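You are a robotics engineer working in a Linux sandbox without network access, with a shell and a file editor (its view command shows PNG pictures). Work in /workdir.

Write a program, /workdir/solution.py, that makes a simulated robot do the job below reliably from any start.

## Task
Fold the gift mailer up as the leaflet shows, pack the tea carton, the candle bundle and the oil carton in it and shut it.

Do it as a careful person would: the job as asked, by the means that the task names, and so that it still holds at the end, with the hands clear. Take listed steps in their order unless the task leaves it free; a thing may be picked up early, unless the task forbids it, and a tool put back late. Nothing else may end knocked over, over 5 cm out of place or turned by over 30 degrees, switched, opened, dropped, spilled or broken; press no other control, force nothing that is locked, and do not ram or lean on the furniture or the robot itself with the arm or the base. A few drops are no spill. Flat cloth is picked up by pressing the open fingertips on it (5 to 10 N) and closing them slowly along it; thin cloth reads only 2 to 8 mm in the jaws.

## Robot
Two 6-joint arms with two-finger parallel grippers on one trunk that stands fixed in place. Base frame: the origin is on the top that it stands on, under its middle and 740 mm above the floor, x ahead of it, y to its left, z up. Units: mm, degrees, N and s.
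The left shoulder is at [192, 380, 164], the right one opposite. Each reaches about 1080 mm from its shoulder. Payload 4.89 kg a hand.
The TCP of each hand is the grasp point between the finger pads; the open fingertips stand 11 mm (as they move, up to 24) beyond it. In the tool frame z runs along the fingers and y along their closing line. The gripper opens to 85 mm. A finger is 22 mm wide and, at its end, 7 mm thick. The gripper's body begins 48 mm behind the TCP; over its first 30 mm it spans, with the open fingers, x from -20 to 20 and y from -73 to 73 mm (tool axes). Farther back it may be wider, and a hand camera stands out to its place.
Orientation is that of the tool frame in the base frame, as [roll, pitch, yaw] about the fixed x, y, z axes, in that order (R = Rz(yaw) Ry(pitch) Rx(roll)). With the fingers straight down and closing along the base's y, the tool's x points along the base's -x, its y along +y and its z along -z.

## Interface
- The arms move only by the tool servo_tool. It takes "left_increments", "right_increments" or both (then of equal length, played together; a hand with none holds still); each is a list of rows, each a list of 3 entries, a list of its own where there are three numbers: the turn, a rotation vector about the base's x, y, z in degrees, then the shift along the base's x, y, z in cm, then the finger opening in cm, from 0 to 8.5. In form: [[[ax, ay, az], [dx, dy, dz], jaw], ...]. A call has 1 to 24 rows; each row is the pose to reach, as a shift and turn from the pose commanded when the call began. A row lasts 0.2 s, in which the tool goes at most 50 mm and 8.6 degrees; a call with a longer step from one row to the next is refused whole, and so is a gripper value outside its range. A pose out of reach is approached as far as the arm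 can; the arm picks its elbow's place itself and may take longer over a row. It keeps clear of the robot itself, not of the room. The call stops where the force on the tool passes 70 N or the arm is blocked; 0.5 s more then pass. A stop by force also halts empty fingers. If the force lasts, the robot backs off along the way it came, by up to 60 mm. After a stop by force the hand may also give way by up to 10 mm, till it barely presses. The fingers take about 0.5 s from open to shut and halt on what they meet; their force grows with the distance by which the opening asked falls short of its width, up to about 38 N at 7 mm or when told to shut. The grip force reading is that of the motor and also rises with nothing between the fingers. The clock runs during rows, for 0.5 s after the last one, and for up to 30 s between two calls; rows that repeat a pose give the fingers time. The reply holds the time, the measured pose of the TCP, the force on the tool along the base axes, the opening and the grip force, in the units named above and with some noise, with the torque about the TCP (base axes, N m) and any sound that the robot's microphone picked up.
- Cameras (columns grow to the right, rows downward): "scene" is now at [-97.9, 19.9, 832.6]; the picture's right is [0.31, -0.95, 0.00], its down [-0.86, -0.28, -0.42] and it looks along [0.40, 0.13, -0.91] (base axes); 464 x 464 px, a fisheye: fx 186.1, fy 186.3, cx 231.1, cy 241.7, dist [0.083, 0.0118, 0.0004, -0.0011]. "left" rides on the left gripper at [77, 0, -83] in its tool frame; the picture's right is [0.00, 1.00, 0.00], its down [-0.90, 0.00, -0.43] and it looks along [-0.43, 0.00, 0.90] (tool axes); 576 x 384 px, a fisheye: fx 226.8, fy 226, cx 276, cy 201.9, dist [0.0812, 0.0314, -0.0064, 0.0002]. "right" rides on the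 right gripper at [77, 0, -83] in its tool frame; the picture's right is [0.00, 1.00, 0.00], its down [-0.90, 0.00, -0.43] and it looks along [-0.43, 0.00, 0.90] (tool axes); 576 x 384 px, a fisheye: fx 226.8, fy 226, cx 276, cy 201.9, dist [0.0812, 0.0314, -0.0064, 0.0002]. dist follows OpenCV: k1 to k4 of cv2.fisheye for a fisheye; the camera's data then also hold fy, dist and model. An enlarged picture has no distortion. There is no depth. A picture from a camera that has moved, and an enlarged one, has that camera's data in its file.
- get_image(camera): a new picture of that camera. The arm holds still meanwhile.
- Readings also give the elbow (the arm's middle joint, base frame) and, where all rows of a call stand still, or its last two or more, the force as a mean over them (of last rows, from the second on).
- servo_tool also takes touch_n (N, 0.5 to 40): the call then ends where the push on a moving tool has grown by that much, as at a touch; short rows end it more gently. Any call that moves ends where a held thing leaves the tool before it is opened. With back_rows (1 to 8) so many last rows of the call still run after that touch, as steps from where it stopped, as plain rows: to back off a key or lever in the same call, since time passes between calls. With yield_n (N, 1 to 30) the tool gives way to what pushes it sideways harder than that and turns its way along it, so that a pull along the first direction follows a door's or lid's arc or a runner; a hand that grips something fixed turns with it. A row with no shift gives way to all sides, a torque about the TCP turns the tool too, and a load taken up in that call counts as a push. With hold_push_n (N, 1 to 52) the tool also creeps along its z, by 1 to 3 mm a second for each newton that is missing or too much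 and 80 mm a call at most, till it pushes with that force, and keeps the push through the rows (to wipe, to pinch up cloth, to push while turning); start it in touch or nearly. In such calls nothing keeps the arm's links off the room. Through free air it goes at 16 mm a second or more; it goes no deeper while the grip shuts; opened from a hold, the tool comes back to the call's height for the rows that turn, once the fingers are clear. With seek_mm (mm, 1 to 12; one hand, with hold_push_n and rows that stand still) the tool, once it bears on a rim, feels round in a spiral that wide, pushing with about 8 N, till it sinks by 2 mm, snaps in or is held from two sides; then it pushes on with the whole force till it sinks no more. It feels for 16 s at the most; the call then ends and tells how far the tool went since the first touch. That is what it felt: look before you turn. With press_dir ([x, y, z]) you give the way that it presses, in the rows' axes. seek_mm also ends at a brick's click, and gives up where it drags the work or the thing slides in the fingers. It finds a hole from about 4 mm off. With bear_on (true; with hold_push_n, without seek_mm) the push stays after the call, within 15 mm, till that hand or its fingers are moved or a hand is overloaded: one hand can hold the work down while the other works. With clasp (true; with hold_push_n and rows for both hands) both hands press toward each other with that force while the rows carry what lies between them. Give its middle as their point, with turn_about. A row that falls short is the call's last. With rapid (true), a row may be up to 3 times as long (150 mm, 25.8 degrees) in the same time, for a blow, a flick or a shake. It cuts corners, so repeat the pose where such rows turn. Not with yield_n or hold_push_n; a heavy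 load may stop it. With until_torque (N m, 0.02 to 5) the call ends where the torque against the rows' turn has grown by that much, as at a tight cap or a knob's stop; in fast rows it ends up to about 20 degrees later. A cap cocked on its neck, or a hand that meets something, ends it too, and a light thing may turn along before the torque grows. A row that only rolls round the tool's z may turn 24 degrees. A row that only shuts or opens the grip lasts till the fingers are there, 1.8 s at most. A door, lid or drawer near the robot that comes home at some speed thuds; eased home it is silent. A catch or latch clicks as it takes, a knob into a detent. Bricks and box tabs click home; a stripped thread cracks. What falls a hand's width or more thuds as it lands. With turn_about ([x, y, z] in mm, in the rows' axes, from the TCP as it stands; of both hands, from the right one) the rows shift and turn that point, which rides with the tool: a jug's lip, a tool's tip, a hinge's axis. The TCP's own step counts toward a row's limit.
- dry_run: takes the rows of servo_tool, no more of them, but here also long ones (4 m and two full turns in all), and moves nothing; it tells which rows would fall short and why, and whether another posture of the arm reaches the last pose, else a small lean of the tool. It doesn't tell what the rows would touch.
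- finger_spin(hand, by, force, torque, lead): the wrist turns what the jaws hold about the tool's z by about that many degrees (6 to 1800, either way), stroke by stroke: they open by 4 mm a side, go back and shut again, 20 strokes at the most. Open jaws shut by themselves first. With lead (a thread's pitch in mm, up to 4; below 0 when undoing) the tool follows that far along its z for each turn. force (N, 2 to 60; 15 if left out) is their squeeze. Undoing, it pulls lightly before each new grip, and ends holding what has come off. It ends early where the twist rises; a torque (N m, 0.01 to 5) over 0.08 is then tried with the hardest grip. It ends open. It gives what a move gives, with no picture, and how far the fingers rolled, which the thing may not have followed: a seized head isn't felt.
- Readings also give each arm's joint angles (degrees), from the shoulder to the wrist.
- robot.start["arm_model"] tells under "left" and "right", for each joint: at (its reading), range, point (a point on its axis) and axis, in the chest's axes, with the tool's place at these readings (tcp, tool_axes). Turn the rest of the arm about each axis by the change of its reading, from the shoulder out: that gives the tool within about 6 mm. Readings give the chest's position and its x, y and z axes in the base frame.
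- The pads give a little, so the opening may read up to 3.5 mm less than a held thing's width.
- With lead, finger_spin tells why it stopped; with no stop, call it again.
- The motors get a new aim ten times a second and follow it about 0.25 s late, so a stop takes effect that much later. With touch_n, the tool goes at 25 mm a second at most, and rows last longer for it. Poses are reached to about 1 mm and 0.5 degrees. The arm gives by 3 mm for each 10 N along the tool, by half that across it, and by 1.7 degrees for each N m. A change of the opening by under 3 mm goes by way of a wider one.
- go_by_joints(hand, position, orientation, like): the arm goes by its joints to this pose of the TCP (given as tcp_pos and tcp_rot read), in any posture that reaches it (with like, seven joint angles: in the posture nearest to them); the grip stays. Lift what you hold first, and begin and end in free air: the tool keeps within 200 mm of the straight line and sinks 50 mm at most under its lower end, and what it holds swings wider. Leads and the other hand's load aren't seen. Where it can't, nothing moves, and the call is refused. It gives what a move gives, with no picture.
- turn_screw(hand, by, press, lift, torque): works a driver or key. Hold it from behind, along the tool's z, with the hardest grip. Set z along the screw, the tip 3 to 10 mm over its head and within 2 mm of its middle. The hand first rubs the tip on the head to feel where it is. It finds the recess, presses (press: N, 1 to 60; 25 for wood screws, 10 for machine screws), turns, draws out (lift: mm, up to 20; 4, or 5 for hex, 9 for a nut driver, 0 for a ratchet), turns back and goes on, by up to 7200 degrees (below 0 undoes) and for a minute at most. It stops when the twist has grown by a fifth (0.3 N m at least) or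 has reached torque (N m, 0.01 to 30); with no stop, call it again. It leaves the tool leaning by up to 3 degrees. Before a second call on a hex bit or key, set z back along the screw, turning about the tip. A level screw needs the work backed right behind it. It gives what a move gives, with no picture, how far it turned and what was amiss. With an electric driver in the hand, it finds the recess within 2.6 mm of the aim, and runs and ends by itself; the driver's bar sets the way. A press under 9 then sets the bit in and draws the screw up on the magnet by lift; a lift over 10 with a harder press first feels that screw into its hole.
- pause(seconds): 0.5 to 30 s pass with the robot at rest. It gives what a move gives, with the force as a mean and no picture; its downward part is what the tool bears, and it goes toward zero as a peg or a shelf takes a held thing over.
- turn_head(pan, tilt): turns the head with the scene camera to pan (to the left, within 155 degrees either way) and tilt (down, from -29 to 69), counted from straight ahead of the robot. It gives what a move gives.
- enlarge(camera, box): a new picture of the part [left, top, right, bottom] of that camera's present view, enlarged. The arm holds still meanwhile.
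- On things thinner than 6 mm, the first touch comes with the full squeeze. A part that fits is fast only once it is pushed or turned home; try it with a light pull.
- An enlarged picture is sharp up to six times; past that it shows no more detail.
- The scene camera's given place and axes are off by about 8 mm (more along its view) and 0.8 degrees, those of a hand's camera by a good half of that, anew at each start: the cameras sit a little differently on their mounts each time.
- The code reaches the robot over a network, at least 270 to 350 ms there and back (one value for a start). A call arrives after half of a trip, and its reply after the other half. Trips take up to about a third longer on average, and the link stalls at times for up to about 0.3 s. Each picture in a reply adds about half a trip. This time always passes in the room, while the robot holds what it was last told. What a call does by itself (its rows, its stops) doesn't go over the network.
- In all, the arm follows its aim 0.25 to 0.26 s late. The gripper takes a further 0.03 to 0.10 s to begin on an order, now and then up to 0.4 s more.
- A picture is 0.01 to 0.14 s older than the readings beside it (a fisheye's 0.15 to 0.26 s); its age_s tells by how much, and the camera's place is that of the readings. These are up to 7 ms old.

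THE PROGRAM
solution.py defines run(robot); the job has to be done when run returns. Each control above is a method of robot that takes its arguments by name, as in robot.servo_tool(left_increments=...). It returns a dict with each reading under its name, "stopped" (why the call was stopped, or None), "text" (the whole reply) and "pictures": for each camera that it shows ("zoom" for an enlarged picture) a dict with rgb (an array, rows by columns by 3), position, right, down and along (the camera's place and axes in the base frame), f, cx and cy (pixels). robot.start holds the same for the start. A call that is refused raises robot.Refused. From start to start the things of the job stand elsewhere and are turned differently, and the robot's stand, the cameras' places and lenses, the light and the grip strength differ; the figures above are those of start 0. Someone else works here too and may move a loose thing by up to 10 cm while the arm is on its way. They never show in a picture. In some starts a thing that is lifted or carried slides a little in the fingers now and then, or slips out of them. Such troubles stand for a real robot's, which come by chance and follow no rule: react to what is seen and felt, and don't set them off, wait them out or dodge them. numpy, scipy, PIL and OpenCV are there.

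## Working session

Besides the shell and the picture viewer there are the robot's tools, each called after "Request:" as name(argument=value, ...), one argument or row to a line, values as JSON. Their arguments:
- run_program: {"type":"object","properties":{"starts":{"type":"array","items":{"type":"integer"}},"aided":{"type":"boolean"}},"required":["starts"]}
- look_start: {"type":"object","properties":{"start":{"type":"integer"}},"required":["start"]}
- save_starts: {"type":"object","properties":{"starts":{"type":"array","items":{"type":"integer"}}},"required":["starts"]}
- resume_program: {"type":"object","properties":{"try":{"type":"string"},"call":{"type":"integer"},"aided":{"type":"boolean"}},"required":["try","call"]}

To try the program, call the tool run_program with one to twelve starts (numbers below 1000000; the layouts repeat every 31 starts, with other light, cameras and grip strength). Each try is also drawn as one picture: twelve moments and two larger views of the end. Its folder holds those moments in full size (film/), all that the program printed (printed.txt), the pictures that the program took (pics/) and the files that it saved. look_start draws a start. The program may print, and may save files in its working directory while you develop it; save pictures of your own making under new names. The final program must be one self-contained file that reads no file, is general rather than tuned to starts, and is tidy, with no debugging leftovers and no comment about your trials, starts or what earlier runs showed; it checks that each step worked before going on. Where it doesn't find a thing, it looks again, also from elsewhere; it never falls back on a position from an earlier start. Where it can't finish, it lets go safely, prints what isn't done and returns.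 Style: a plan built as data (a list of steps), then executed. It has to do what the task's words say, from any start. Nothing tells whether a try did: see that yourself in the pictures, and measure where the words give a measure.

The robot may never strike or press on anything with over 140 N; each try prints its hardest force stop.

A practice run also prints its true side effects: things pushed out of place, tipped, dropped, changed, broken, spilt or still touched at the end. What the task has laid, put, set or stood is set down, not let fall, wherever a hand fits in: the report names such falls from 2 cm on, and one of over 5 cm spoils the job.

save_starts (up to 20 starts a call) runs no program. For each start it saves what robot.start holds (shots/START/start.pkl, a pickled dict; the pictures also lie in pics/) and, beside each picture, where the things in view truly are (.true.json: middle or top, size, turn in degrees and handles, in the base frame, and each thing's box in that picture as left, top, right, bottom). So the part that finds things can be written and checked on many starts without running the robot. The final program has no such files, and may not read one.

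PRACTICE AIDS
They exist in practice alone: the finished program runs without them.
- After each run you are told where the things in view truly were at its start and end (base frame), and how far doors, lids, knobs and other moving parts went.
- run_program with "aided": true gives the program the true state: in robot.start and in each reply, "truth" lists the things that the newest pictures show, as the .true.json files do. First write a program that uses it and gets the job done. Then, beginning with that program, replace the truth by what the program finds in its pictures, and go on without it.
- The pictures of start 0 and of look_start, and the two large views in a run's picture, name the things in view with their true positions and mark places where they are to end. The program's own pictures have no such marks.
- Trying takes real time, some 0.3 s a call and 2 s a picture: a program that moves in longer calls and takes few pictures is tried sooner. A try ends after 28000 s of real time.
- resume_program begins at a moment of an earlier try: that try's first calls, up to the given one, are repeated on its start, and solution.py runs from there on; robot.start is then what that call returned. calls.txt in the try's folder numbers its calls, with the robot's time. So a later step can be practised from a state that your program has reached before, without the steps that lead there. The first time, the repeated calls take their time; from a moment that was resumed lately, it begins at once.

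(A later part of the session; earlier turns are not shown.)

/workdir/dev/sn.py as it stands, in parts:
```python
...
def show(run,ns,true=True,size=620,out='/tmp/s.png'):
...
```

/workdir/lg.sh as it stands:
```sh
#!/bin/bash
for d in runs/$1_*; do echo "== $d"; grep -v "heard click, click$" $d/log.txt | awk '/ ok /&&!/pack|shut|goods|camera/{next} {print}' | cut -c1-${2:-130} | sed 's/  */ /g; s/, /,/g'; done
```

Request:
run_program(
  starts=[53,55,37,47,60,61,48,46,32,34],
  aided=true,
)

```text
start 53: the program ran to its end; ended at 543 s after 242 calls; force stops 1, the hardest at 70 N; side effects: none; picture: runs/074_start53/film.png
truly, at the start (base frame, mm): gift mailer middle [36.0, -175.0, 2.0], turned -80.0 degrees; tea carton middle [418.0, -441.0, 18.0], turned -87.0 degrees; gift mailer inside top [40.0, -174.0, 3.0], turned -80.0 degrees; candle bundle middle [258.0, -443.0, 18.0], turned -92.0 degrees; oil carton middle [338.0, -442.0, 20.0], turned -87.0 degrees; mailer leaflet middle [500.0, -85.0, 133.0], turned -88.0 degrees; gift mailer tuck flap middle [312.0, -129.0, 2.0], turned to -0.0 degrees (shut 90.0, open 0.0); gift mailer left lid wing middle [205.0, -33.0, 2.0], turned to 0.0 degrees (shut 90.0, open 0.0); gift mailer lid middle [223.0, -144.0, 2.0], turned to 0.0 degrees (shut 90.0, open 0.0)
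truly, at the end (base frame, mm): gift mailer middle [386.0, 320.0, 2.0], turned 0.0 degrees; tea carton middle [418.0, -441.0, 18.0], turned -87.0 degrees; gift mailer inside top [386.0, 324.0, 3.0], turned 0.0 degrees; candle bundle middle [258.0, -443.0, 18.0], turned -92.0 degrees; oil carton middle [338.0, -442.0, 20.0], turned -87.0 degrees; gift mailer tuck flap middle [386.0, 600.0, 2.0], turned to 0.0 degrees (shut 90.0, open 0.0); gift mailer lid middle [386.0, 510.0, 2.0], turned to 0.1 degrees (shut 90.0, open 0.0); gift mailer left lid wing middle [274.0, 510.0, 2.0], turned to 0.1 degrees (shut 90.0, open 0.0)
truly, parts that move: gift mailer tuck flap turns from 90 (shut) to 0 (open) degrees: -0 at the start, -0 to -0 on the way, 0 at the end; gift mailer left lid wing turns from 90 (shut) to 0 (open) degrees: 0 at the start, 0 to 0.1 on the way, 0.1 at the end; gift mailer lid turns from 90 (shut) to 0 (open) degrees: 0 at the start, -0.1 to 0.1 on the way, 0.1 at the end; gift mailer right lid wing turns from 90 (shut) to 0 (open) degrees: 0 at the start, 0 to 0 on the way, 0 at the end; gift mailer back wall turns from 90 (shut) to 0 (open) degrees: -0 at the start, -0.1 to 0.1 on the way, 0 at the end; gift mailer right back ear turns from 90 (shut) to 0 (open) degrees: 0 at the start, 0 to 0.5 on the way, 0.5 at the end; gift mailer left back ear turns from 90 (shut) to 0 (open) degrees: 0 at the start, 0 to 0 on the way, 0 at the end; gift mailer right outer wall turns from 90 (shut) to 0 (open) degrees: 0 at the start, 0 to 0.5 on the way, 0.4 at the end
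Trouble while trying to swing the lid up: the mailer is not where it was.
Trouble while trying to swing the lid up: the mailer is nowhere to be seen.
Trouble while trying to swing the lid up: the mailer is nowhere to be seen.
Trouble while trying to swing the lid up: the mailer is nowhere to be seen.
Not done: swing the lid up; raise the back wall; fold the right back ear in; fold the right front ear in; fold the left back ear in; fold the left front ear in; swing the left wall up; roll the left wall in and lock its tabs; swing the right wall up; roll the right wall in and lock its tabs; pack the tea carton; pack the candle bundle; pack the oil carton; fold the right wing in; fold the left wing in; tuck the flap in and shut the lid.

start 55: the program ran to its end; ended at 487 s after 227 calls; force stops 0; side effects: none; picture: runs/074_start55/film.png
truly, at the start (base frame, mm): gift mailer middle [54.0, -183.0, 2.0], turned -101.0 degrees; tea carton middle [232.0, -547.0, 18.0], turned 86.0 degrees; gift mailer inside top [58.0, -184.0, 3.0], turned -101.0 degrees; candle bundle middle [391.0, -565.0, 18.0], turned 81.0 degrees; oil carton middle [311.0, -556.0, 20.0], turned 86.0 degrees; mailer leaflet middle [549.0, -204.0, 133.0], turned -82.0 degrees; gift mailer left lid wing middle [262.0, -109.0, 2.0], turned to 0.0 degrees (shut 90.0, open 0.0); gift mailer tuck flap middle [329.0, -237.0, 2.0], turned to -0.0 degrees (shut 90.0, open 0.0); gift mailer lid middle [240.0, -219.0, 2.0], turned to -0.0 degrees (shut 90.0, open 0.0); gift mailer left back ear middle [170.0, -81.0, 2.0], turned to 0.0 degrees (shut 90.0, open 0.0)
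truly, at the end (base frame, mm): gift mailer middle [387.0, 321.0, 2.0], turned 0.0 degrees; tea carton middle [232.0, -547.0, 18.0], turned 86.0 degrees; gift mailer inside top [387.0, 325.0, 3.0], turned 0.0 degrees; candle bundle middle [391.0, -565.0, 18.0], turned 81.0 degrees; oil carton middle [311.0, -556.0, 20.0], turned 86.0 degrees; order board middle [316.0, -557.0, 4.0], turned 84.0 degrees; gift mailer lid middle [386.0, 510.0, 2.0], turned to -0.0 degrees (shut 90.0, open 0.0)
truly, parts that move: gift mailer left lid wing turns from 90 (shut) to 0 (open) degrees: 0 at the start, 0 to 0 on the way, 0 at the end; gift mailer tuck flap turns from 90 (shut) to 0 (open) degrees: -0 at the start, -0 to -0 on the way, 0 at the end; gift mailer lid turns from 90 (shut) to 0 (open) degrees: -0 at the start, -0.1 to -0 on the way, -0 at the end; gift mailer left back ear turns from 90 (shut) to 0 (open) degrees: 0 at the start, 0 to 0 on the way, 0 at the end; gift mailer back wall turns from 90 (shut) to 0 (open) degrees: -0 at the start, -0 to 0.1 on the way, -0 at the end; gift mailer right lid wing turns from 90 (shut) to 0 (open) degrees: 0 at the start, 0 to 0 on the way, 0 at the end; gift mailer left inner wall turns from 90 (shut) to 0 (open) degrees: 0 at the start, 0 to 0 on the way, -0 at the end; gift mailer left outer wall turns from 90 (shut) to 0 (open) degrees: 0 at the start, 0 to 0.4 on the way, 0 at the end
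Trouble while trying to swing the lid up: the mailer is not where it was.
Trouble while trying to swing the lid up: the mailer is nowhere to be seen.
Trouble while trying to swing the lid up: the mailer is nowhere to be seen.
Trouble while trying to swing the lid up: the mailer is nowhere to be seen.
Not done: swing the lid up; raise the back wall; fold the right back ear in; fold the right front ear in; fold the left back ear in; fold the left front ear in; swing the left wall up; roll the left wall in and lock its tabs; swing the right wall up; roll the right wall in and lock its tabs; pack the tea carton; pack the candle bundle; pack the oil carton; fold the right wing in; fold the left wing in; tuck the flap in and shut the lid.

start 37: the program ran to its end; ended at 431 s after 190 calls; force stops 0; side effects: none; picture: runs/074_start37/film.png
truly, at the start (base frame, mm): gift mailer middle [107.0, -189.0, 2.0], turned -85.0 degrees; tea carton middle [326.0, -626.0, 18.0], turned -166.0 degrees; gift mailer inside top [111.0, -189.0, 3.0], turned -85.0 degrees; candle bundle middle [292.0, -470.0, 18.0], turned -171.0 degrees; oil carton middle [309.0, -548.0, 20.0], turned -166.0 degrees; mailer leaflet middle [562.0, -203.0, 133.0], turned -87.0 degrees; gift mailer tuck flap middle [386.0, -163.0, 2.0], turned to -0.0 degrees (shut 90.0, open 0.0); gift mailer left lid wing middle [286.0, -59.0, 2.0], turned to 0.0 degrees (shut 90.0, open 0.0); gift mailer lid middle [296.0, -171.0, 2.0], turned to -0.0 degrees (shut 90.0, open 0.0); gift mailer right lid wing middle [307.0, -283.0, 2.0], turned to 0.0 degrees (shut 90.0, open 0.0); gift mailer left back ear middle [190.0, -58.0, 2.0], turned to 0.0 degrees (shut 90.0, open 0.0);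 gift mailer back wall middle [203.0, -180.0, 2.0], turned to -0.0 degrees (shut 90.0, open 0.0); gift mailer right back ear middle [213.0, -302.0, 2.0], turned to 0.0 degrees (shut 90.0, open 0.0)
truly, at the end (base frame, mm): gift mailer middle [387.0, 320.0, 2.0], turned 0.0 degrees; tea carton middle [326.0, -626.0, 18.0], turned -166.0 degrees; gift mailer inside top [387.0, 324.0, 3.0], turned 0.0 degrees; candle bundle middle [292.0, -470.0, 18.0], turned -171.0 degrees; oil carton middle [309.0, -548.0, 20.0], turned -166.0 degrees; gift mailer tuck flap middle [387.0, 600.0, 2.0], turned to 0.0 degrees (shut 90.0, open 0.0); order board middle [308.0, -543.0, 4.0], turned -168.0 degrees; gift mailer lid middle [387.0, 509.0, 2.0], turned to 0.0 degrees (shut 90.0, open 0.0); gift mailer left lid wing middle [275.0, 510.0, 2.0], turned to 0.1 degrees (shut 90.0, open 0.0)
truly, parts that move: gift mailer tuck flap turns from 90 (shut) to 0 (open) degrees: -0 at the start, -0 to -0 on the way, 0 at the end; gift mailer left lid wing turns from 90 (shut) to 0 (open) degrees: 0 at the start, 0 to 0.1 on the way, 0.1 at the end; gift mailer lid turns from 90 (shut) to 0 (open) degrees: -0 at the start, -0.1 to -0 on the way, 0 at the end; gift mailer right lid wing turns from 90 (shut) to 0 (open) degrees: 0 at the start, 0 to 0 on the way, 0 at the end; gift mailer left back ear turns from 90 (shut) to 0 (open) degrees: 0 at the start, 0 to 0.1 on the way, 0.1 at the end; gift mailer back wall turns from 90 (shut) to 0 (open) degrees: -0 at the start, -0 to 0.1 on the way, -0 at the end; gift mailer right back ear turns from 90 (shut) to 0 (open) degrees: 0 at the start, 0 to 0.4 on the way, 0.4 at the end; gift mailer left outer wall turns from 90 (shut) to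 0 (open) degrees: 0 at the start, 0 to 0.1 on the way, 0.1 at the end
Trouble while trying to swing the lid up: the mailer is not where it was.
Trouble while trying to swing the lid up: the mailer is nowhere to be seen.
Trouble while trying to swing the lid up: the mailer is nowhere to be seen.
Trouble while trying to swing the lid up: the mailer is nowhere to be seen.
Not done: swing the lid up; raise the back wall; fold the right back ear in; fold the right front ear in; fold the left back ear in; fold the left front ear in; swing the left wall up; roll the left wall in and lock its tabs; swing the right wall up; roll the right wall in and lock its tabs; pack the tea carton; pack the candle bundle; pack the oil carton; fold the right wing in; fold the left wing in; tuck the flap in and shut the lid.

start 47: the program ran to its end; ended at 1192 s after 481 calls; force stops 0; side effects: none; picture: runs/074_start47/film.png
truly, at the start (base frame, mm): gift mailer middle [251.0, 420.0, 2.0], turned 160.0 degrees; tea carton middle [187.0, 670.0, 18.0], turned -99.0 degrees; gift mailer inside top [249.0, 416.0, 3.0], turned 160.0 degrees; candle bundle middle [31.0, 702.0, 18.0], turned -104.0 degrees; oil carton middle [109.0, 686.0, 20.0], turned -99.0 degrees; order board middle [104.0, 687.0, 4.0], turned -101.0 degrees; gift mailer left lid wing middle [292.0, 203.0, 2.0], turned to 0.0 degrees (shut 90.0, open 0.0); gift mailer right front ear middle [167.0, 550.0, 2.0], turned to -0.0 degrees (shut 90.0, open 0.0); gift mailer left back ear middle [334.0, 290.0, 2.0], turned to 0.0 degrees (shut 90.0, open 0.0); gift mailer left inner wall middle [445.0, 350.0, 2.0], turned to 0.0 degrees (shut 90.0, open 0.0); gift mailer left wall top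 middle [411.0, 363.0, 2.0], turned to 0.0 degrees (shut 90.0, open 0.0); gift mailer tuck flap middle [156.0, 157.0, 2.0], turned to -0.0 degrees (shut 90.0, open 0.0); gift mailer front wall middle [283.0, 510.0, 2.0], turned to 0.0 degrees (shut 90.0, open 0.0)
truly, at the end (base frame, mm): gift mailer middle [319.0, 0.0, 2.0], turned -92.0 degrees; oil carton middle [316.0, -64.0, 15.0], turned 178.0 degrees; order board middle [104.0, 687.0, 4.0], turned -101.0 degrees
truly, parts that move: gift mailer left lid wing turns from 90 (shut) to 0 (open) degrees: 0 at the start, -1.3 to 153.7 on the way, 90.1 at the end; gift mailer right front ear turns from 90 (shut) to 0 (open) degrees: -0 at the start, -29.7 to 151.8 on the way, 89.5 at the end; gift mailer left back ear turns from 90 (shut) to 0 (open) degrees: 0 at the start, -73.7 to 151.8 on the way, 89.6 at the end; gift mailer left inner wall turns from 90 (shut) to 0 (open) degrees: 0 at the start, 0 to 108.5 on the way, 97.3 at the end; gift mailer left wall top turns from 90 (shut) to 0 (open) degrees: 0 at the start, -0.8 to 98 on the way, 82.1 at the end; gift mailer tuck flap turns from 90 (shut) to 0 (open) degrees: -0 at the start, -0 to 123.3 on the way, 88.5 at the end; gift mailer front wall turns from 90 (shut) to 0 (open) degrees: 0 at the start, -0.1 to 147.6 on the way, 84 at the end; gift mailer lid turns from 90 (shut) to 0 (open) degrees: 0 at the start, -63.2 to 91.1 on the way, 91 at the end
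Trouble while trying to raise the front wall: the blank does not come within reach.
The mailer is folded, packed and shut.

start 60: the program ran to its end; ended at 1183 s after 479 calls; force stops 1, the hardest at 70 N; side effects: none; picture: runs/074_start60/film.png
truly, at the start (base frame, mm): gift mailer middle [198.0, 299.0, 2.0], turned -175.0 degrees; tea carton middle [204.0, 659.0, 18.0], turned 75.0 degrees; gift mailer inside top [198.0, 295.0, 3.0], turned -175.0 degrees; candle bundle middle [357.0, 612.0, 18.0], turned 70.0 degrees; oil carton middle [280.0, 635.0, 20.0], turned 75.0 degrees; gift mailer left lid wing middle [327.0, 120.0, 2.0], turned to 0.0 degrees (shut 90.0, open 0.0); gift mailer left back ear middle [329.0, 217.0, 2.0], turned to 0.0 degrees (shut 90.0, open 0.0); gift mailer tuck flap middle [224.0, 21.0, 2.0], turned to -0.0 degrees (shut 90.0, open 0.0); gift mailer lid middle [215.0, 110.0, 2.0], turned to 0.0 degrees (shut 90.0, open 0.0); gift mailer back wall middle [207.0, 204.0, 2.0], turned to -0.0 degrees (shut 90.0, open 0.0); gift mailer left wall top middle [367.0, 315.0, 2.0], turned to 0.0 degrees (shut 90.0, open 0.0); gift mailer left outer wall middle [330.0, 311.0, 2.0], turned to 0.0 degrees (shut 90.0, open 0.0); gift mailer left inner wall middle [404.0, 318.0, 2.0], turned to 0.0 degrees (shut 90.0, open 0.0); gift mailer right lid wing middle [103.0, 100.0, 2.0], turned to 0.0 degrees (shut 90.0, open 0.0); order board middle [285.0, 634.0, 4.0], turned 73.0 degrees
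truly, at the end (base frame, mm): gift mailer middle [194.0, -137.0, 2.0], turned -141.0 degrees; oil carton middle [170.0, -179.0, 15.0], turned -53.0 degrees; order board middle [285.0, 634.0, 4.0], turned 73.0 degrees
truly, parts that move: gift mailer left lid wing turns from 90 (shut) to 0 (open) degrees: 0 at the start, -1.5 to 155 on the way, 86.3 at the end; gift mailer left back ear turns from 90 (shut) to 0 (open) degrees: 0 at the start, -71.2 to 150.1 on the way, 87 at the end; gift mailer tuck flap turns from 90 (shut) to 0 (open) degrees: -0 at the start, -0.3 to 124 on the way, 54.8 at the end; gift mailer lid turns from 90 (shut) to 0 (open) degrees: 0 at the start, -61.8 to 84.4 on the way, 49.2 at the end; gift mailer back wall turns from 90 (shut) to 0 (open) degrees: -0 at the start, -0 to 159 on the way, 89.3 at the end; gift mailer left wall top turns from 90 (shut) to 0 (open) degrees: 0 at the start, -1 to 98.3 on the way, 53.8 at the end; gift mailer left outer wall turns from 90 (shut) to 0 (open) degrees: 0 at the start, 0 to 90.1 on the way, 22.9 at the end; gift mailer left inner wall turns from 90 (shut) to 0 (open) degrees: 0 at the start, 0 to 64.5 on the way, 33.2 at the end
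Trouble while trying to roll the left wall in and lock its tabs: stopped in row 5 (right hand): the force on the tool passed its limit at 70 N (the readings are from after the stop).
Trouble while trying to tuck the flap in and shut the lid: the mailer is not where it was.
Trouble while trying to tuck the flap in and shut the lid: something is in the way of the right hand.
Trouble while trying to tuck the flap in and shut the lid: the mailer is not where it was.
Trouble while trying to tuck the flap in and shut the lid: the mailer is not where it was.
Not done: tuck the flap in and shut the lid.

start 61: the program ran to its end; ended at 917 s after 368 calls; force stops 0; side effects: none; picture: runs/074_start61/film.png
truly, at the start (base frame, mm): gift mailer middle [339.0, 263.0, 2.0], turned 37.0 degrees; tea carton middle [229.0, 727.0, 18.0], turned -76.0 degrees; gift mailer inside top [337.0, 266.0, 3.0], turned 37.0 degrees; candle bundle middle [73.0, 694.0, 18.0], turned -81.0 degrees; oil carton middle [151.0, 711.0, 20.0], turned -76.0 degrees; order board middle [146.0, 710.0, 4.0], turned -78.0 degrees; gift mailer front wall middle [397.0, 188.0, 2.0], turned to 0.0 degrees (shut 90.0, open 0.0); gift mailer left front ear middle [299.0, 114.0, 2.0], turned to -0.0 degrees (shut 90.0, open 0.0); gift mailer tuck flap middle [169.0, 485.0, 2.0], turned to -0.0 degrees (shut 90.0, open 0.0); gift mailer right front ear middle [494.0, 263.0, 2.0], turned to -0.0 degrees (shut 90.0, open 0.0); gift mailer right lid wing middle [313.0, 483.0, 2.0], turned to 0.0 degrees (shut 90.0, open 0.0); gift mailer left outer wall middle [234.0, 183.0, 2.0], turned to 0.0 degrees (shut 90.0, open 0.0)
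truly, at the end (base frame, mm): gift mailer middle [305.0, 1.0, 2.0], turned -92.0 degrees; gift mailer inside top [309.0, 0.0, 3.0], turned -92.0 degrees; oil carton middle [303.0, -62.0, 15.0], turned 178.0 degrees; order board middle [146.0, 710.0, 4.0], turned -78.0 degrees
truly, parts that move: gift mailer front wall turns from 90 (shut) to 0 (open) degrees: 0 at the start, 0 to 144.5 on the way, 84.1 at the end; gift mailer left front ear turns from 90 (shut) to 0 (open) degrees: -0 at the start, -22 to 152 on the way, 89.5 at the end; gift mailer tuck flap turns from 90 (shut) to 0 (open) degrees: -0 at the start, -0 to 123.2 on the way, 88.5 at the end; gift mailer right front ear turns from 90 (shut) to 0 (open) degrees: -0 at the start, -22 to 151.6 on the way, 89.5 at the end; gift mailer right lid wing turns from 90 (shut) to 0 (open) degrees: 0 at the start, -6.7 to 152.7 on the way, 89.2 at the end; gift mailer left outer wall turns from 90 (shut) to 0 (open) degrees: 0 at the start, 0 to 90.4 on the way, 89.6 at the end; gift mailer left wall top turns from 90 (shut) to 0 (open) degrees: 0 at the start, -0.9 to 98.5 on the way, 84.7 at the end; gift mailer left inner wall turns from 90 (shut) to 0 (open) degrees: 0 at the start, 0 to 108.5 on the way, 94.7 at the end
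The mailer is folded, packed and shut.

start 48: the program ran to its end; ended at 980 s after 384 calls; force stops 0; side effects: none; picture: runs/074_start48/film.png
truly, at the start (base frame, mm): gift mailer middle [300.0, 289.0, 2.0], turned 76.0 degrees; tea carton middle [173.0, 595.0, 18.0], turned -152.0 degrees; gift mailer inside top [296.0, 290.0, 3.0], turned 76.0 degrees; candle bundle middle [102.0, 738.0, 18.0], turned -157.0 degrees; oil carton middle [138.0, 666.0, 20.0], turned -152.0 degrees; gift mailer left front ear middle [361.0, 147.0, 2.0], turned to -0.0 degrees (shut 90.0, open 0.0); gift mailer front wall middle [392.0, 266.0, 2.0], turned to 0.0 degrees (shut 90.0, open 0.0); gift mailer left wall top middle [258.0, 125.0, 2.0], turned to 0.0 degrees (shut 90.0, open 0.0); gift mailer left outer wall middle [267.0, 161.0, 2.0], turned to 0.0 degrees (shut 90.0, open 0.0); gift mailer left inner wall middle [249.0, 89.0, 2.0], turned to 0.0 degrees (shut 90.0, open 0.0); order board middle [135.0, 671.0, 4.0], turned -154.0 degrees; gift mailer right inner wall middle [351.0, 489.0, 2.0], turned to 0.0 degrees (shut 90.0, open 0.0); gift mailer right front ear middle [422.0, 385.0, 2.0], turned to -0.0 degrees (shut 90.0, open 0.0); gift mailer left back ear middle [178.0, 194.0, 2.0], turned to 0.0 degrees (shut 90.0, open 0.0); gift mailer right wall top middle [342.0, 454.0, 2.0], turned to 0.0 degrees (shut 90.0, open 0.0); gift mailer back wall middle [207.0, 313.0, 2.0], turned to -0.0 degrees (shut 90.0, open 0.0)
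truly, at the end (base frame, mm): gift mailer middle [321.0, 1.0, 2.0], turned -93.0 degrees; gift mailer inside top [325.0, 1.0, 3.0], turned -93.0 degrees; candle bundle middle [293.0, 24.0, 13.0], turned 87.0 degrees; oil carton middle [322.0, -60.0, 15.0], turned 177.0 degrees; order board middle [135.0, 671.0, 4.0], turned -154.0 degrees
truly, parts that move: gift mailer left front ear turns from 90 (shut) to 0 (open) degrees: -0 at the start, -27.9 to 152.5 on the way, 89.5 at the end; gift mailer front wall turns from 90 (shut) to 0 (open) degrees: 0 at the start, 0 to 146.8 on the way, 83.9 at the end; gift mailer left wall top turns from 90 (shut) to 0 (open) degrees: 0 at the start, -0.9 to 98.1 on the way, 80.7 at the end; gift mailer left outer wall turns from 90 (shut) to 0 (open) degrees: 0 at the start, 0 to 90.3 on the way, 89.7 at the end; gift mailer left inner wall turns from 90 (shut) to 0 (open) degrees: 0 at the start, 0 to 109.4 on the way, 98.6 at the end; gift mailer right inner wall turns from 90 (shut) to 0 (open) degrees: 0 at the start, 0 to 109.7 on the way, 98.4 at the end; gift mailer right front ear turns from 90 (shut) to 0 (open) degrees: -0 at the start, -27.9 to 153.7 on the way, 89.5 at the end; gift mailer left back ear turns from 90 (shut) to 0 (open) degrees: 0 at the start, -73.5 to 148.2 on the way, 89.6 at the end
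The mailer is folded, packed and shut.

start 46: the program ran to its end; ended at 1059 s after 427 calls; force stops 1, the hardest at 70 N; side effects: none; picture: runs/074_start46/film.png
truly, at the start (base frame, mm): gift mailer middle [310.0, 286.0, 2.0], turned 100.0 degrees; tea carton middle [-16.0, 655.0, 18.0], turned 86.0 degrees; gift mailer inside top [306.0, 285.0, 3.0], turned 100.0 degrees; candle bundle middle [143.0, 639.0, 18.0], turned 81.0 degrees; oil carton middle [64.0, 647.0, 20.0], turned 86.0 degrees; gift mailer right front ear middle [380.0, 424.0, 2.0], turned to -0.0 degrees (shut 90.0, open 0.0); gift mailer left inner wall middle [347.0, 83.0, 2.0], turned to 0.0 degrees (shut 90.0, open 0.0); gift mailer left wall top middle [341.0, 119.0, 2.0], turned to 0.0 degrees (shut 90.0, open 0.0); gift mailer left front ear middle [425.0, 182.0, 2.0], turned to -0.0 degrees (shut 90.0, open 0.0); gift mailer left outer wall middle [334.0, 156.0, 2.0], turned to 0.0 degrees (shut 90.0, open 0.0); gift mailer right inner wall middle [273.0, 489.0, 2.0], turned to 0.0 degrees (shut 90.0, open 0.0); gift mailer right wall top middle [279.0, 453.0, 2.0], turned to 0.0 degrees (shut 90.0, open 0.0); gift mailer right outer wall middle [286.0, 416.0, 2.0], turned to 0.0 degrees (shut 90.0, open 0.0); gift mailer front wall middle [404.0, 303.0, 2.0], turned to 0.0 degrees (shut 90.0, open 0.0); gift mailer left back ear middle [239.0, 149.0, 2.0], turned to 0.0 degrees (shut 90.0, open 0.0)
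truly, at the end (base frame, mm): gift mailer middle [309.0, 2.0, 2.0], turned -91.0 degrees; tea carton middle [340.0, 20.0, 13.0], turned -90.0 degrees; gift mailer inside top [313.0, 2.0, 3.0], turned -91.0 degrees; candle bundle middle [283.0, 19.0, 13.0], turned -90.0 degrees; oil carton middle [310.0, -58.0, 15.0], turned -1.0 degrees
truly, parts that move: gift mailer right front ear turns from 90 (shut) to 0 (open) degrees: -0 at the start, -27.9 to 151.3 on the way, 89.5 at the end; gift mailer left inner wall turns from 90 (shut) to 0 (open) degrees: 0 at the start, 0 to 109.9 on the way, 97.7 at the end; gift mailer left wall top turns from 90 (shut) to 0 (open) degrees: 0 at the start, -0.9 to 98.3 on the way, 81.6 at the end; gift mailer left front ear turns from 90 (shut) to 0 (open) degrees: -0 at the start, -27.9 to 152.8 on the way, 89.5 at the end; gift mailer left outer wall turns from 90 (shut) to 0 (open) degrees: 0 at the start, 0 to 90.4 on the way, 89.6 at the end; gift mailer right inner wall turns from 90 (shut) to 0 (open) degrees: 0 at the start, 0 to 109.3 on the way, 98.3 at the end; gift mailer right wall top turns from 90 (shut) to 0 (open) degrees: 0 at the start, -0.8 to 98.2 on the way, 81.1 at the end; gift mailer right outer wall turns from 90 (shut) to 0 (open) degrees: 0 at the start, 0 to 90.4 on the way, 89.7 at the end
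Trouble while trying to roll the left wall in and lock its tabs: stopped in row 14 (right hand): the force on the tool passed its limit at 70 N (the readings are from after the stop).
The mailer is folded, packed and shut.

start 32: the program ran to its end; ended at 1034 s after 408 calls; force stops 0; side effects: none; picture: runs/074_start32/film.png
truly, at the start (base frame, mm): gift mailer middle [315.0, 292.0, 2.0], turned 89.0 degrees; tea carton middle [171.0, 679.0, 18.0], turned -86.0 degrees; gift mailer inside top [311.0, 292.0, 3.0], turned 89.0 degrees; candle bundle middle [11.0, 675.0, 18.0], turned -91.0 degrees; oil carton middle [91.0, 677.0, 20.0], turned -86.0 degrees; gift mailer left front ear middle [407.0, 167.0, 2.0], turned to -0.0 degrees (shut 90.0, open 0.0); gift mailer left inner wall middle [311.0, 85.0, 2.0], turned to 0.0 degrees (shut 90.0, open 0.0); gift mailer left wall top middle [312.0, 122.0, 2.0], turned to 0.0 degrees (shut 90.0, open 0.0); gift mailer left outer wall middle [312.0, 159.0, 2.0], turned to 0.0 degrees (shut 90.0, open 0.0); gift mailer right inner wall middle [318.0, 498.0, 2.0], turned to 0.0 degrees (shut 90.0, open 0.0); gift mailer right wall top middle [318.0, 461.0, 2.0], turned to 0.0 degrees (shut 90.0, open 0.0); gift mailer right outer wall middle [317.0, 424.0, 2.0], turned to 0.0 degrees (shut 90.0, open 0.0); gift mailer right front ear middle [411.0, 412.0, 2.0], turned to -0.0 degrees (shut 90.0, open 0.0); gift mailer right back ear middle [223.0, 416.0, 2.0], turned to 0.0 degrees (shut 90.0, open 0.0); gift mailer front wall middle [410.0, 290.0, 2.0], turned to 0.0 degrees (shut 90.0, open 0.0); gift mailer left back ear middle [218.0, 171.0, 2.0], turned to 0.0 degrees (shut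 90.0, open 0.0)
truly, at the end (base frame, mm): gift mailer middle [314.0, 2.0, 2.0], turned -94.0 degrees; gift mailer inside top [318.0, 1.0, 3.0], turned -94.0 degrees; oil carton middle [311.0, -60.0, 15.0], turned 176.0 degrees; order board middle [86.0, 677.0, 4.0], turned -88.0 degrees
truly, parts that move: gift mailer left front ear turns from 90 (shut) to 0 (open) degrees: -0 at the start, -26.1 to 151.9 on the way, 89.5 at the end; gift mailer left inner wall turns from 90 (shut) to 0 (open) degrees: 0 at the start, 0 to 107.9 on the way, 98.3 at the end; gift mailer left wall top turns from 90 (shut) to 0 (open) degrees: 0 at the start, -0.8 to 98.1 on the way, 81.1 at the end; gift mailer left outer wall turns from 90 (shut) to 0 (open) degrees: 0 at the start, 0 to 90.4 on the way, 89.6 at the end; gift mailer right inner wall turns from 90 (shut) to 0 (open) degrees: 0 at the start, 0 to 109.8 on the way, 99.5 at the end; gift mailer right wall top turns from 90 (shut) to 0 (open) degrees: 0 at the start, -0.8 to 92.2 on the way, 79.8 at the end; gift mailer right outer wall turns from 90 (shut) to 0 (open) degrees: 0 at the start, 0 to 90.2 on the way, 89.7 at the end; gift mailer right front ear turns from 90 (shut) to 0 (open) degrees: -0 at the start, -26.1 to 152.9 on the way, 89.5 at the end
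Trouble while trying to pack the oil carton: the oil carton is not between the fingers.
The mailer is folded, packed and shut.

start 34: the program ran to its end; ended at 984 s after 387 calls; force stops 0; side effects: none; picture: runs/074_start34/film.png
truly, at the start (base frame, mm): gift mailer middle [272.0, 383.0, 2.0], turned 94.0 degrees; tea carton middle [108.0, 722.0, 18.0], turned 100.0 degrees; gift mailer inside top [268.0, 383.0, 3.0], turned 94.0 degrees; candle bundle middle [267.0, 743.0, 18.0], turned 95.0 degrees; oil carton middle [188.0, 733.0, 20.0], turned 100.0 degrees; order board middle [192.0, 733.0, 4.0], turned 98.0 degrees; gift mailer left inner wall middle [287.0, 177.0, 2.0], turned to 0.0 degrees (shut 90.0, open 0.0); gift mailer left wall top middle [284.0, 214.0, 2.0], turned to 0.0 degrees (shut 90.0, open 0.0); gift mailer left front ear middle [375.0, 268.0, 2.0], turned to -0.0 degrees (shut 90.0, open 0.0); gift mailer left outer wall middle [281.0, 251.0, 2.0], turned to 0.0 degrees (shut 90.0, open 0.0); gift mailer right inner wall middle [258.0, 590.0, 2.0], turned to 0.0 degrees (shut 90.0, open 0.0); gift mailer right wall top middle [261.0, 553.0, 2.0], turned to 0.0 degrees (shut 90.0, open 0.0); gift mailer left back ear middle [187.0, 255.0, 2.0], turned to 0.0 degrees (shut 90.0, open 0.0)
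truly, at the end (base frame, mm): gift mailer middle [301.0, -2.0, 2.0], turned -92.0 degrees; gift mailer inside top [305.0, -3.0, 3.0], turned -92.0 degrees; oil carton middle [303.0, -63.0, 15.0], turned -3.0 degrees; order board middle [192.0, 734.0, 4.0], turned 98.0 degrees
truly, parts that move: gift mailer left inner wall turns from 90 (shut) to 0 (open) degrees: 0 at the start, 0 to 108.5 on the way, 98.6 at the end; gift mailer left wall top turns from 90 (shut) to 0 (open) degrees: 0 at the start, -0.8 to 97.9 on the way, 80.8 at the end; gift mailer left front ear turns from 90 (shut) to 0 (open) degrees: -0 at the start, -29.5 to 152.3 on the way, 89.5 at the end; gift mailer left outer wall turns from 90 (shut) to 0 (open) degrees: 0 at the start, 0 to 90.4 on the way, 89.7 at the end; gift mailer right inner wall turns from 90 (shut) to 0 (open) degrees: 0 at the start, 0 to 109.7 on the way, 99.6 at the end; gift mailer right wall top turns from 90 (shut) to 0 (open) degrees: 0 at the start, -0.9 to 87.7 on the way, 79.7 at the end; gift mailer left back ear turns from 90 (shut) to 0 (open) degrees: 0 at the start, -74 to 149.8 on the way, 89.6 at the end; gift mailer right front ear turns from 90 (shut) to 0 (open) degrees: -0 at the start, -29.5 to 153.7 on the way, 89.6 at the end
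The mailer is folded, packed and shut.
```

```bash
cd /workdir; for s in 53 60 47; do echo "== $s"; grep -v "heard click, click$" runs/074_start$s/log.txt | awk '/ ok /&&!/pack|shut|goods/{next} {print}' | cut -c1-140 | sed 's/  */ /g; s/, /,/g'; done
```

```text
== 53
 [32] look4 err [-0.4,1.2,-0.5] [] | 36,-175,y-80 
 [34] find tea [-2.0,-23.0,2.0] 7.0
 [34] find can [0.0,-43.0,48.0] 14.8
 [34] find oil [-0.0,-23.0,4.0] 6.7
[39] t=67 ok find the mailer and the goods [257. 0. -90.]
 [39] push right (137+171j) 147 320.0 from [36.0,-174.0,-80.0]
 [57] push left (-60+311j) -90 64.0 from [53.0,-79.0,-23.0]
 [69] push right (205-56j) 90 256.0 from [44.0,-128.0,-17.0]
 [87] look3 err [-0.2,-0.2,-0.4] [] | 64,-34,y23 
 [87] push left (146+200j) 180 32.0 from [64.0,-34.0,23.0]
 [99] push right (-152-92j) 0 192.0 from [54.0,-40.0,28.0]
 [111] STOP stopped in row 7 (right hand): the force on the tool passed its limit at 70 N (the readings are from
 [117] look3 err [-0.4,-0.1,-0.0] [] | 131,39,y56 
 [117] push left (205+56j) 270 96.0 from [131.0,39.0,56.0]
 [158] look1 err [-0.4,0.7,-0.2] [83,-10,-10] | 142,0,y38 F87 LFE-15 RFE-15
Trouble while trying to swing the lid up: the mailer is not where it was.
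Trouble while trying to swing the lid up: the mailer is nowhere to be seen.
Trouble while trying to swing the lid up: the mailer is nowhere to be seen.
Trouble while trying to swing the lid up: the mailer is nowhere to be seen.
[242] t=527 FAILED swing the lid up 
Not done: swing the lid up; raise the back wall; fold the right back ear in; fold the right front ear in; fold the left back ear in; fold th
== 60
 [32] look4 err [-0.1,0.0,0.2] [] | 198,299,y-175 
[42] t=80 ok find the mailer and the goods [315. 0. -90.]
 [42] push left (-137+171j) 33 96.0 from [198.0,299.0,-175.0]
 [55] push left (-205-56j) 90 160.0 from [175.0,277.0,-192.0]
 [68] push left (152+92j) 180 160.0 from [169.0,215.0,-218.0]
 [85] look3 err [-0.5,-0.2,0.3] [] | 287,154,y157 
 [85] push left (-137+171j) 33 192.0 from [287.0,154.0,-203.0]
 [101] push left (152-92j) 180 192.0 from [229.0,144.0,-238.0]
 [115] push left (205+56j) 270 128.0 from [254.0,27.0,-269.0]
 [128] push left (-110-127j) 90 160.0 from [295.0,-9.0,-291.0]
 [145] look3 err [-0.3,-0.5,-0.2] [] | 211,33,y47 
 [170] look1 err [0.0,-0.4,0.4] [83,-10,-10] | 211,33,y46 F88 LFE-16 RFE-16
 [200] look1 err [-0.5,0.6,-0.1] [31,18,17] | 292,-16,y0 B31 F79 L16 T17
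 [212] look1 err [-0.4,0.1,-0.2] [86,-30,6,-42,-42] | 292,-16,y0 B88 LBE-39 L-32 RBE-39 T12
 [237] look1 err [-0.2,0.4,-0.3] [82] | 317,-1,y-90 B82 F88 RBE91
 [245] look1 err [0.6,0.2,-0.4] [82] | 317,-1,y-90 F82 RBE73 RFE90
 [262] look1 err [0.2,0.4,-0.4] [82] | 317,-1,y-90 B74 LBE88
 [270] look1 err [0.2,-0.3,-0.3] [82] | 318,0,y-90 LBE70 LFE89
 [282] look1 err [-0.0,-0.3,-0.4] [36,0,26] | 318,0,y-90 LBE88 LI26 LO40
 [290] STOP stopped in row 5 (right hand): the force on the tool passed its limit at 70 N (the readings are from
Trouble while trying to roll the left wall in and lock its tabs: stopped in row 5 (right hand): the force on the tool passed its limit at 70
 [295] look1 err [-0.1,-0.1,0.4] [90,82,97] | 316,1,y-90 B89 F88 LI34 LO50 LT97
 [315] look1 err [0.8,0.6,0.2] [36,0,26] | 317,0,y-90 B82 LT54 RBE90 RI26 RO26
 [324] STOP stopped in row 5 (right hand): the held thing left the tool; the commanded pose is now the measured 
 [328] look1 err [0.2,0.4,0.1] [90,82,97] | 318,0,y-90 RI94 RO90 RT85
[352] t=878 ok pack the tea carton tea [-17,34,13] y0 t0
[370] t=918 ok pack the candle bundle tea [-18,34,13] y0 t0 | can [-20,-24,13] y0 t0
[387] t=954 ok pack the oil carton tea [-20,34,13] y0 t0 | can [-23,-23,13] y0 t0 | oil [60,2,15] y89 t0
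 [402] look1 err [0.6,-0.2,-0.5] [89] | 320,-7,y-86 RG90
 [416] look1 err [-0.6,0.7,-0.2] [89] | 315,-9,y-86 LG91
 [433] STOP stopped in row 6 (left hand): the held thing left the tool; the commanded pose is now the measured o
Trouble while trying to tuck the flap in and shut the lid: the mailer is not where it was.
 [456] look3 err [6.2,-5.4,0.5] [50,70] | 171,-108,y-142 B89 LG86 LO23 L49 T51
 [456] look10 err [6.2,-5.4,0.5] [50,70] | 171,-108,y-142 
 [461] look3 err [-6.9,8.7,0.3] [] | 180,-119,y-142 L60
Trouble while trying to tuck the flap in and shut the lid: something is in the way of the right hand.
Trouble while trying to tuck the flap in and shut the lid: the mailer is not where it was.
Trouble while trying to tuck the flap in and shut the lid: the mailer is not where it was.
[479] t=1163 FAILED tuck the flap in and shut the lid tea [-25,-4,13] y-1 t0 | can [-28,-56,13] y3 t0 | oil [45,18,15] y88 t0
Not done: tuck the flap in and shut the lid.
== 47
 [31] look4 err [-0.5,-0.2,0.1] [] | 251,420,y160 
 [33] find can [8.0,2.0,0.0] 1.4
 [33] find oil [5.0,2.0,-2.0] 1.3
[41] t=80 ok find the mailer and the goods [315. 0. -90.]
 [41] push left (82+288j) 180 32.0 from [250.0,420.0,160.0]
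 [53] push left (-70-128j) 90 64.0 from [256.0,419.0,165.0]
 [64] push left (146+200j) 180 128.0 from [244.0,370.0,157.0]
 [78] push left (-70-128j) 90 320.0 from [290.0,365.0,177.0]
 [97] look3 err [-0.0,0.3,-0.4] [] | 222,142,y136 
 [97] push left (-110-127j) 90 96.0 from [222.0,142.0,136.0]
 [110] push left (152-92j) 180 128.0 from [181.0,103.0,123.0]
 [123] push left (-110-127j) 90 32.0 from [205.0,24.0,103.0]
 [135] push left (152-92j) 180 32.0 from [186.0,19.0,99.0]
 [145] push left (205+56j) 270 320.0 from [187.0,-2.0,94.0]
 [164] push left (-30-128j) 90 128.0 from [271.0,-109.0,39.0]
Trouble while trying to raise the front wall: the blank does not come within reach.
 [179] look1 err [-0.8,0.0,-0.4] [0,0,0] | 198,-12,y31 
 [207] look1 err [-0.7,0.1,-0.4] [83,-10,-10] | 198,-11,y30 F87 LFE-14 RFE-14
 [237] look1 err [-1.2,0.1,-0.3] [31,18,17] | 293,-16,y0 B32 F80 L15 T18
 [249] look1 err [-1.0,-0.1,-0.4] [86,-30,6,-42,-42] | 293,-16,y0 B88 LBE-41 L-32 RBE-41 T13
 [274] look1 err [-0.4,-0.4,0.3] [82] | 315,1,y-90 B82 F87 RBE90
 [282] look1 err [-0.9,0.6,0.2] [82] | 316,0,y-90 F81 RBE72 RFE89
 [299] look1 err [-0.3,0.2,0.2] [82] | 316,1,y-90 B76 LBE88
 [307] look1 err [-0.7,0.4,0.2] [82] | 317,1,y-90 LBE70 LFE90
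 [319] look1 err [-0.4,0.4,0.2] [36,0,26] | 317,1,y-90 LBE88 LI26 LO40
 [333] look1 err [0.1,0.1,-0.7] [90,82,97] | 319,1,y-90 B91 F87 LI98 LO90 LT82 L-29
 [355] look1 err [0.6,1.0,0.2] [36,0,26] | 319,0,y-91 B85 RBE90 RI28 RO40
 [365] look1 err [0.1,0.3,0.3] [90,82,97] | 320,0,y-91 RI99 RO90 RT80
[389] t=957 ok pack the tea carton tea [-21,34,13] y-180 t0
 [407] find can [4.0,1.0,1.0] 2.6
[407] t=999 ok pack the candle bundle tea [-20,34,13] y-180 t0 | can [-23,-26,13] y-180 t0
[424] t=1038 ok pack the oil carton tea [-27,34,13] y-180 t0 | can [-23,-26,13] y-180 t0 | oil [63,-1,15] y-90 t0
 [439] look1 err [0.7,0.1,0.3] [89] | 324,1,y-91 RG92
 [453] look1 err [0.7,0.2,0.1] [89] | 319,1,y-91 LG90
 [477] STOP stopped in row 4 (left hand): the held thing left the tool; the commanded pose is now the measured o
 [480] look1 err [-0.4,-0.6,-0.0] [92,88] | 319,0,y-92 B91 F84 L91 T88
[480] t=1186 ok tuck the flap in and shut the lid tea [-26,33,13] y-180 t0 | can [-22,-28,13] y-180 t0 | oil [64,-1,15] y-90 t0
The mailer is folded,packed and shut.
```

```bash
cd /workdir; cat dev/sn.py; cat dev/chk.py; ls runs/074_start53/snap_1[6-9]*; ls runs/074_start37/snap_1[2-9]*; for s in 46 32; do echo "== $s"; grep -v "heard click, click$" runs/074_start$s/log.txt | awk '/ ok /&&!/pack|shut|goods/{next} {print}' | grep -A40 "36, 0, 26" | head -24| cut -c1-140 | sed 's/  */ /g; s/, /,/g'; done
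```

```text
import sys; sys.path.insert(0,'/workdir/dev')
from vt import *
def snaps(run):
    d=f'/workdir/runs/{run}'; S=[(int(f[-8:-5]),json.load(open(f))) for f in sorted(glob.glob(d+'/snap_*.json'))]
    P=[f for f in sorted(glob.glob(d+'/pics/*.png')) if not os.path.basename(f).startswith('000')]; out={}
    for n,s in S[::-1]:
        while P and os.path.basename(P[-1])[4:-4]!=s['cam']: P.pop()
        if P: out[n]=(P.pop(),s)
    return out
def show(run,ns,true=True,size=620,out='/tmp/s.png'):
    Z_=snaps(run); ims=[]; A=None
    for n in sorted(Z_):
        f,s=Z_[n]; F,A=truth(s,A)
        if n not in ns: continue
        v=View(load(f),np.array(s['fix']['scene'])).sort_colours()
        sh=fit_shape(v,F or Frame(*s['box']),A if true else s['angles']); print(run,n,round(sh.trust(v),2),round(sh.merit(v).sum()),{k:round(a) for k,a in A.items() if abs(a)>3})
        ims.append(cv2.resize(draw(v,sh),(size,size),interpolation=cv2.INTER_AREA))
    while len(ims)%3: ims.append(ims[0]*0)
    Image.fromarray(np.vstack([np.hstack(ims[i:i+3]) for i in range(0,len(ims),3)])).save(out)
if __name__=='__main__': show(sys.argv[1],[int(a) for a in sys.argv[2:]])
import sys,re; sys.path.insert(0,'/workdir/dev')
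from sn import *
ST={s.name:s.check.__closure__[0].cell_contents for s in PLAN if s.check and isinstance(s.check.__closure__[0].cell_contents,list)}
rng=np.random.default_rng(0); G=[];Bd=[]
for run in sys.argv[1:]:
    Z_=snaps(run); A=None; AA={}
    for n in sorted(Z_): F,A=truth(Z_[n][1],A); AA[n]=F,dict(A)
    last=None; o=''
    for n in sorted(Z_):
        f,s=Z_[n]; F,A=AA[n]
        if s['cam']!='zoom' or s['tag'] not in ST or F is None or s['box'] is None: continue
        st=ST[s['tag']]; v=View(load(f),np.array(s['fix']['scene'])).sort_colours()
        j=Job.__new__(Job); j.angles=s['angles']; B=Frame(*s['box'])
        if not B.near(F,12,5): continue
        sh,state=j.best_fit(v,[B],st); want=min(st,key=lambda q:sum((A[k]-q[k])**2 for k in q))
        ms=[fit_shape(v,B,{**j.angles,**q}).merit(v).sum() for q in st]; G.append(sh.trust(v))
        marg=ms[-1]-max(ms[:-1])
        if (state is st[-1])!=(want is st[-1]) or abs(marg)<3: print(run,n,s['tag'][:28],'WRONG'*((state is st[-1])!=(want is st[-1])),[round(A[k]) for k in st[0]],[round(sh.angles[k]) for k in st[0]],np.round(ms).astype(int).tolist())
        d=toward(rng.uniform(0,360))*rng.uniform(15,70); b=fit_shape(v,Frame(*(F.row+(d[0],d[1],rng.normal()*5))),{**j.angles,**want})
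        if not b.frame.near(F,6,3): Bd.append(b.trust(v))
print(len(G),np.percentile(G,[0,3,10,50]).round(2),np.percentile(Bd,[100,97,90,50]).round(2))
runs/074_start53/snap_161.json
runs/074_start53/snap_168.json
runs/074_start53/snap_169.json
runs/074_start53/snap_170.json
runs/074_start53/snap_172.json
runs/074_start53/snap_173.json
runs/074_start53/snap_174.json
runs/074_start53/snap_175.json
runs/074_start53/snap_176.json
runs/074_start53/snap_177.json
runs/074_start53/snap_178.json
runs/074_start53/snap_180.json
runs/074_start53/snap_181.json
runs/074_start53/snap_182.json
runs/074_start53/snap_183.json
runs/074_start53/snap_184.json
runs/074_start53/snap_185.json
runs/074_start53/snap_186.json
runs/074_start53/snap_188.json
runs/074_start53/snap_189.json
runs/074_start53/snap_190.json
runs/074_start53/snap_191.json
runs/074_start53/snap_192.json
runs/074_start53/snap_193.json
runs/074_start53/snap_194.json
runs/074_start53/snap_196.json
runs/074_start53/snap_197.json
runs/074_start53/snap_198.json
runs/074_start53/snap_199.json
runs/074_start37/snap_120.json
runs/074_start37/snap_121.json
runs/074_start37/snap_122.json
runs/074_start37/snap_123.json
runs/074_start37/snap_124.json
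runs/074_start37/snap_125.json
runs/074_start37/snap_126.json
runs/074_start37/snap_128.json
runs/074_start37/snap_129.json
runs/074_start37/snap_130.json
runs/074_start37/snap_131.json
runs/074_start37/snap_132.json
runs/074_start37/snap_133.json
runs/074_start37/snap_134.json
runs/074_start37/snap_136.json
runs/074_start37/snap_137.json
runs/074_start37/snap_138.json
runs/074_start37/snap_139.json
runs/074_start37/snap_140.json
runs/074_start37/snap_141.json
runs/074_start37/snap_142.json
runs/074_start37/snap_144.json
runs/074_start37/snap_145.json
runs/074_start37/snap_146.json
runs/074_start37/snap_147.json
runs/074_start37/snap_148.json
runs/074_start37/snap_149.json
runs/074_start37/snap_150.json
runs/074_start37/snap_152.json
runs/074_start37/snap_153.json
runs/074_start37/snap_154.json
runs/074_start37/snap_155.json
runs/074_start37/snap_156.json
runs/074_start37/snap_157.json
runs/074_start37/snap_158.json
runs/074_start37/snap_160.json
runs/074_start37/snap_161.json
runs/074_start37/snap_162.json
runs/074_start37/snap_163.json
runs/074_start37/snap_164.json
runs/074_start37/snap_165.json
runs/074_start37/snap_166.json
runs/074_start37/snap_168.json
runs/074_start37/snap_169.json
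runs/074_start37/snap_170.json
runs/074_start37/snap_171.json
runs/074_start37/snap_172.json
runs/074_start37/snap_173.json
runs/074_start37/snap_174.json
runs/074_start37/snap_176.json
runs/074_start37/snap_177.json
runs/074_start37/snap_178.json
runs/074_start37/snap_179.json
runs/074_start37/snap_180.json
runs/074_start37/snap_181.json
runs/074_start37/snap_182.json
runs/074_start37/snap_184.json
runs/074_start37/snap_185.json
runs/074_start37/snap_186.json
runs/074_start37/snap_187.json
runs/074_start37/snap_188.json
runs/074_start37/snap_189.json
runs/074_start37/snap_190.json
== 46
 [208] look1 err [-0.3,0.4,0.1] [36,0,26] | 317,0,y-90 LBE87 LI25 LO41
 [209] STOP stopped in row 14 (right hand): the force on the tool passed its limit at 70 N (the readings are fro
Trouble while trying to roll the left wall in and lock its tabs: stopped in row 14 (right hand): the force on the tool passed its limit at 7
 [214] look1 err [-0.5,0.1,0.4] [36,0,26] | 319,0,y-92 B87 L-32
 [236] look1 err [0.6,0.6,-0.0] [90,82,97] | 320,0,y-92 B90 F87 LBE90 LI98 LO90 LT81 L-29
 [258] look1 err [-0.0,0.2,-0.2] [36,0,26] | 321,0,y-92 B86 RBE90 RI28 RO24
 [268] look1 err [0.6,0.2,0.0] [90,82,97] | 321,-1,y-92 RI98 RO90 RT81
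[303] t=760 ok pack the tea carton tea [-16,34,13] y0 t0
 [331] find can [5.0,2.0,-1.0] 2.6
[331] t=821 ok pack the candle bundle tea [-16,34,13] y0 t0 | can [-17,-27,13] y0 t0
[370] t=906 ok pack the oil carton tea [-19,33,12] y0 t0 | can [-17,-24,13] y1 t0 | oil [60,4,15] y89 t0
 [385] look1 err [-0.1,0.9,-0.3] [89] | 312,2,y-90 RG89
 [399] look1 err [0.6,1.7,-0.7] [89] | 309,3,y-90 LG89
 [423] STOP stopped in row 4 (left hand): the held thing left the tool; the commanded pose is now the measured o
 [426] look1 err [0.7,0.1,-0.2] [92,88] | 309,2,y-91 B91 F84 L91 T88
[426] t=1052 ok tuck the flap in and shut the lid tea [-19,31,13] y1 t0 | can [-17,-26,13] y1 t0 | oil [60,2,15] y90 t0
The mailer is folded,packed and shut.
== 32
 [219] look1 err [0.4,-0.1,0.2] [36,0,26] | 314,2,y-90 LBE86 LI26 LO40
 [233] look1 err [0.4,0.5,-0.7] [90,82,97] | 316,2,y-90 B89 F86 LBE90 LI99 LO90 LT80 L-29
 [255] look1 err [-0.2,0.4,0.1] [36,0,26] | 317,1,y-91 B86 RBE89 RI29 RO23
 [266] look1 err [0.3,-0.0,0.1] [90,82,97] | 317,1,y-91 RI100 RO90 RT80
[290] t=742 ok pack the tea carton tea [-19,34,13] y-180 t0
 [319] find can [5.0,0.0,-1.0] 2.7
[319] t=806 ok pack the candle bundle tea [-20,34,13] y-180 t0 | can [-19,-28,13] y-180 t0
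Trouble while trying to pack the oil carton: the oil carton is not between the fingers.
 [331] no oil
 [334] find oil [2.0,3.0,-1.0] 2.9
[351] t=878 ok pack the oil carton tea [-20,35,13] y-180 t0 | can [-22,-29,13] y-179 t0 | oil [62,1,15] y-90 t0
 [366] look1 err [0.7,0.3,-0.0] [89] | 323,3,y-91 RG91
 [380] look1 err [0.6,0.1,-0.3] [89] | 317,4,y-91 LG90 L-31
 [404] STOP stopped in row 4 (left hand): the held thing left the tool; the commanded pose is now the measured o
 [407] look1 err [0.3,0.1,-0.1] [92,88] | 314,2,y-94 B91 L91 T88
[407] t=1027 ok tuck the flap in and shut the lid tea [-20,33,13] y-180 t0 | can [-22,-31,13] y-179 t0 | oil [62,1,15] y-90 t0
The mailer is folded,packed and shut.
```

```bash
cd /workdir; python3 - <<'E'
import sys; sys.path.insert(0,'dev')
from sn import *
show('074_start53',[168],out='/tmp/a.png',size=520); show('074_start37',[120],out='/tmp/b.png',size=520); show('074_start60',[295],out='/tmp/c.png',size=520)
Image.fromarray(np.hstack([np.array(Image.open(f'/tmp/{c}.png'))[:,:520] for c in 'abc'])).save('/tmp/s.png')
E
sed -n '283,297p' runs/074_start60/calls.txt | cut -c1-200; sed -n '207,212p' runs/074_start46/calls.txt | cut -c1-200
```

```text
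074_start53 168 0.73 56 {'front': 87, 'left front ear': -15, 'right front ear': -15}
074_start37 120 0.67 57 {'front': 84, 'left front ear': -6, 'right front ear': -6}
074_start60 295 0.92 111 {'front': 80, 'back': 74, 'lid': -34, 'tuck': 12, 'left front ear': 89, 'left back ear': 88, 'left outer': 40, 'left inner': 26, 'right front ear': 90, 'right back ear': 73}
283 703.4 s servo_tool
284 709.1 s servo_tool
285 710.9 s servo_tool
286 714.0 s servo_tool
287 718.6 s servo_tool
288 721.8 s servo_tool
289 724.3 s servo_tool
290 726.2 s servo_tool
291 729.0 s servo_tool
292 734.7 s servo_tool
293 737.7 s servo_tool
294 743.1 s servo_tool
295 743.5 s enlarge
296 749.2 s servo_tool
297 749.6 s enlarge
207 524.5 s servo_tool
208 524.9 s enlarge
209 528.8 s servo_tool
210 531.9 s servo_tool
211 537.2 s servo_tool
212 540.2 s servo_tool
```

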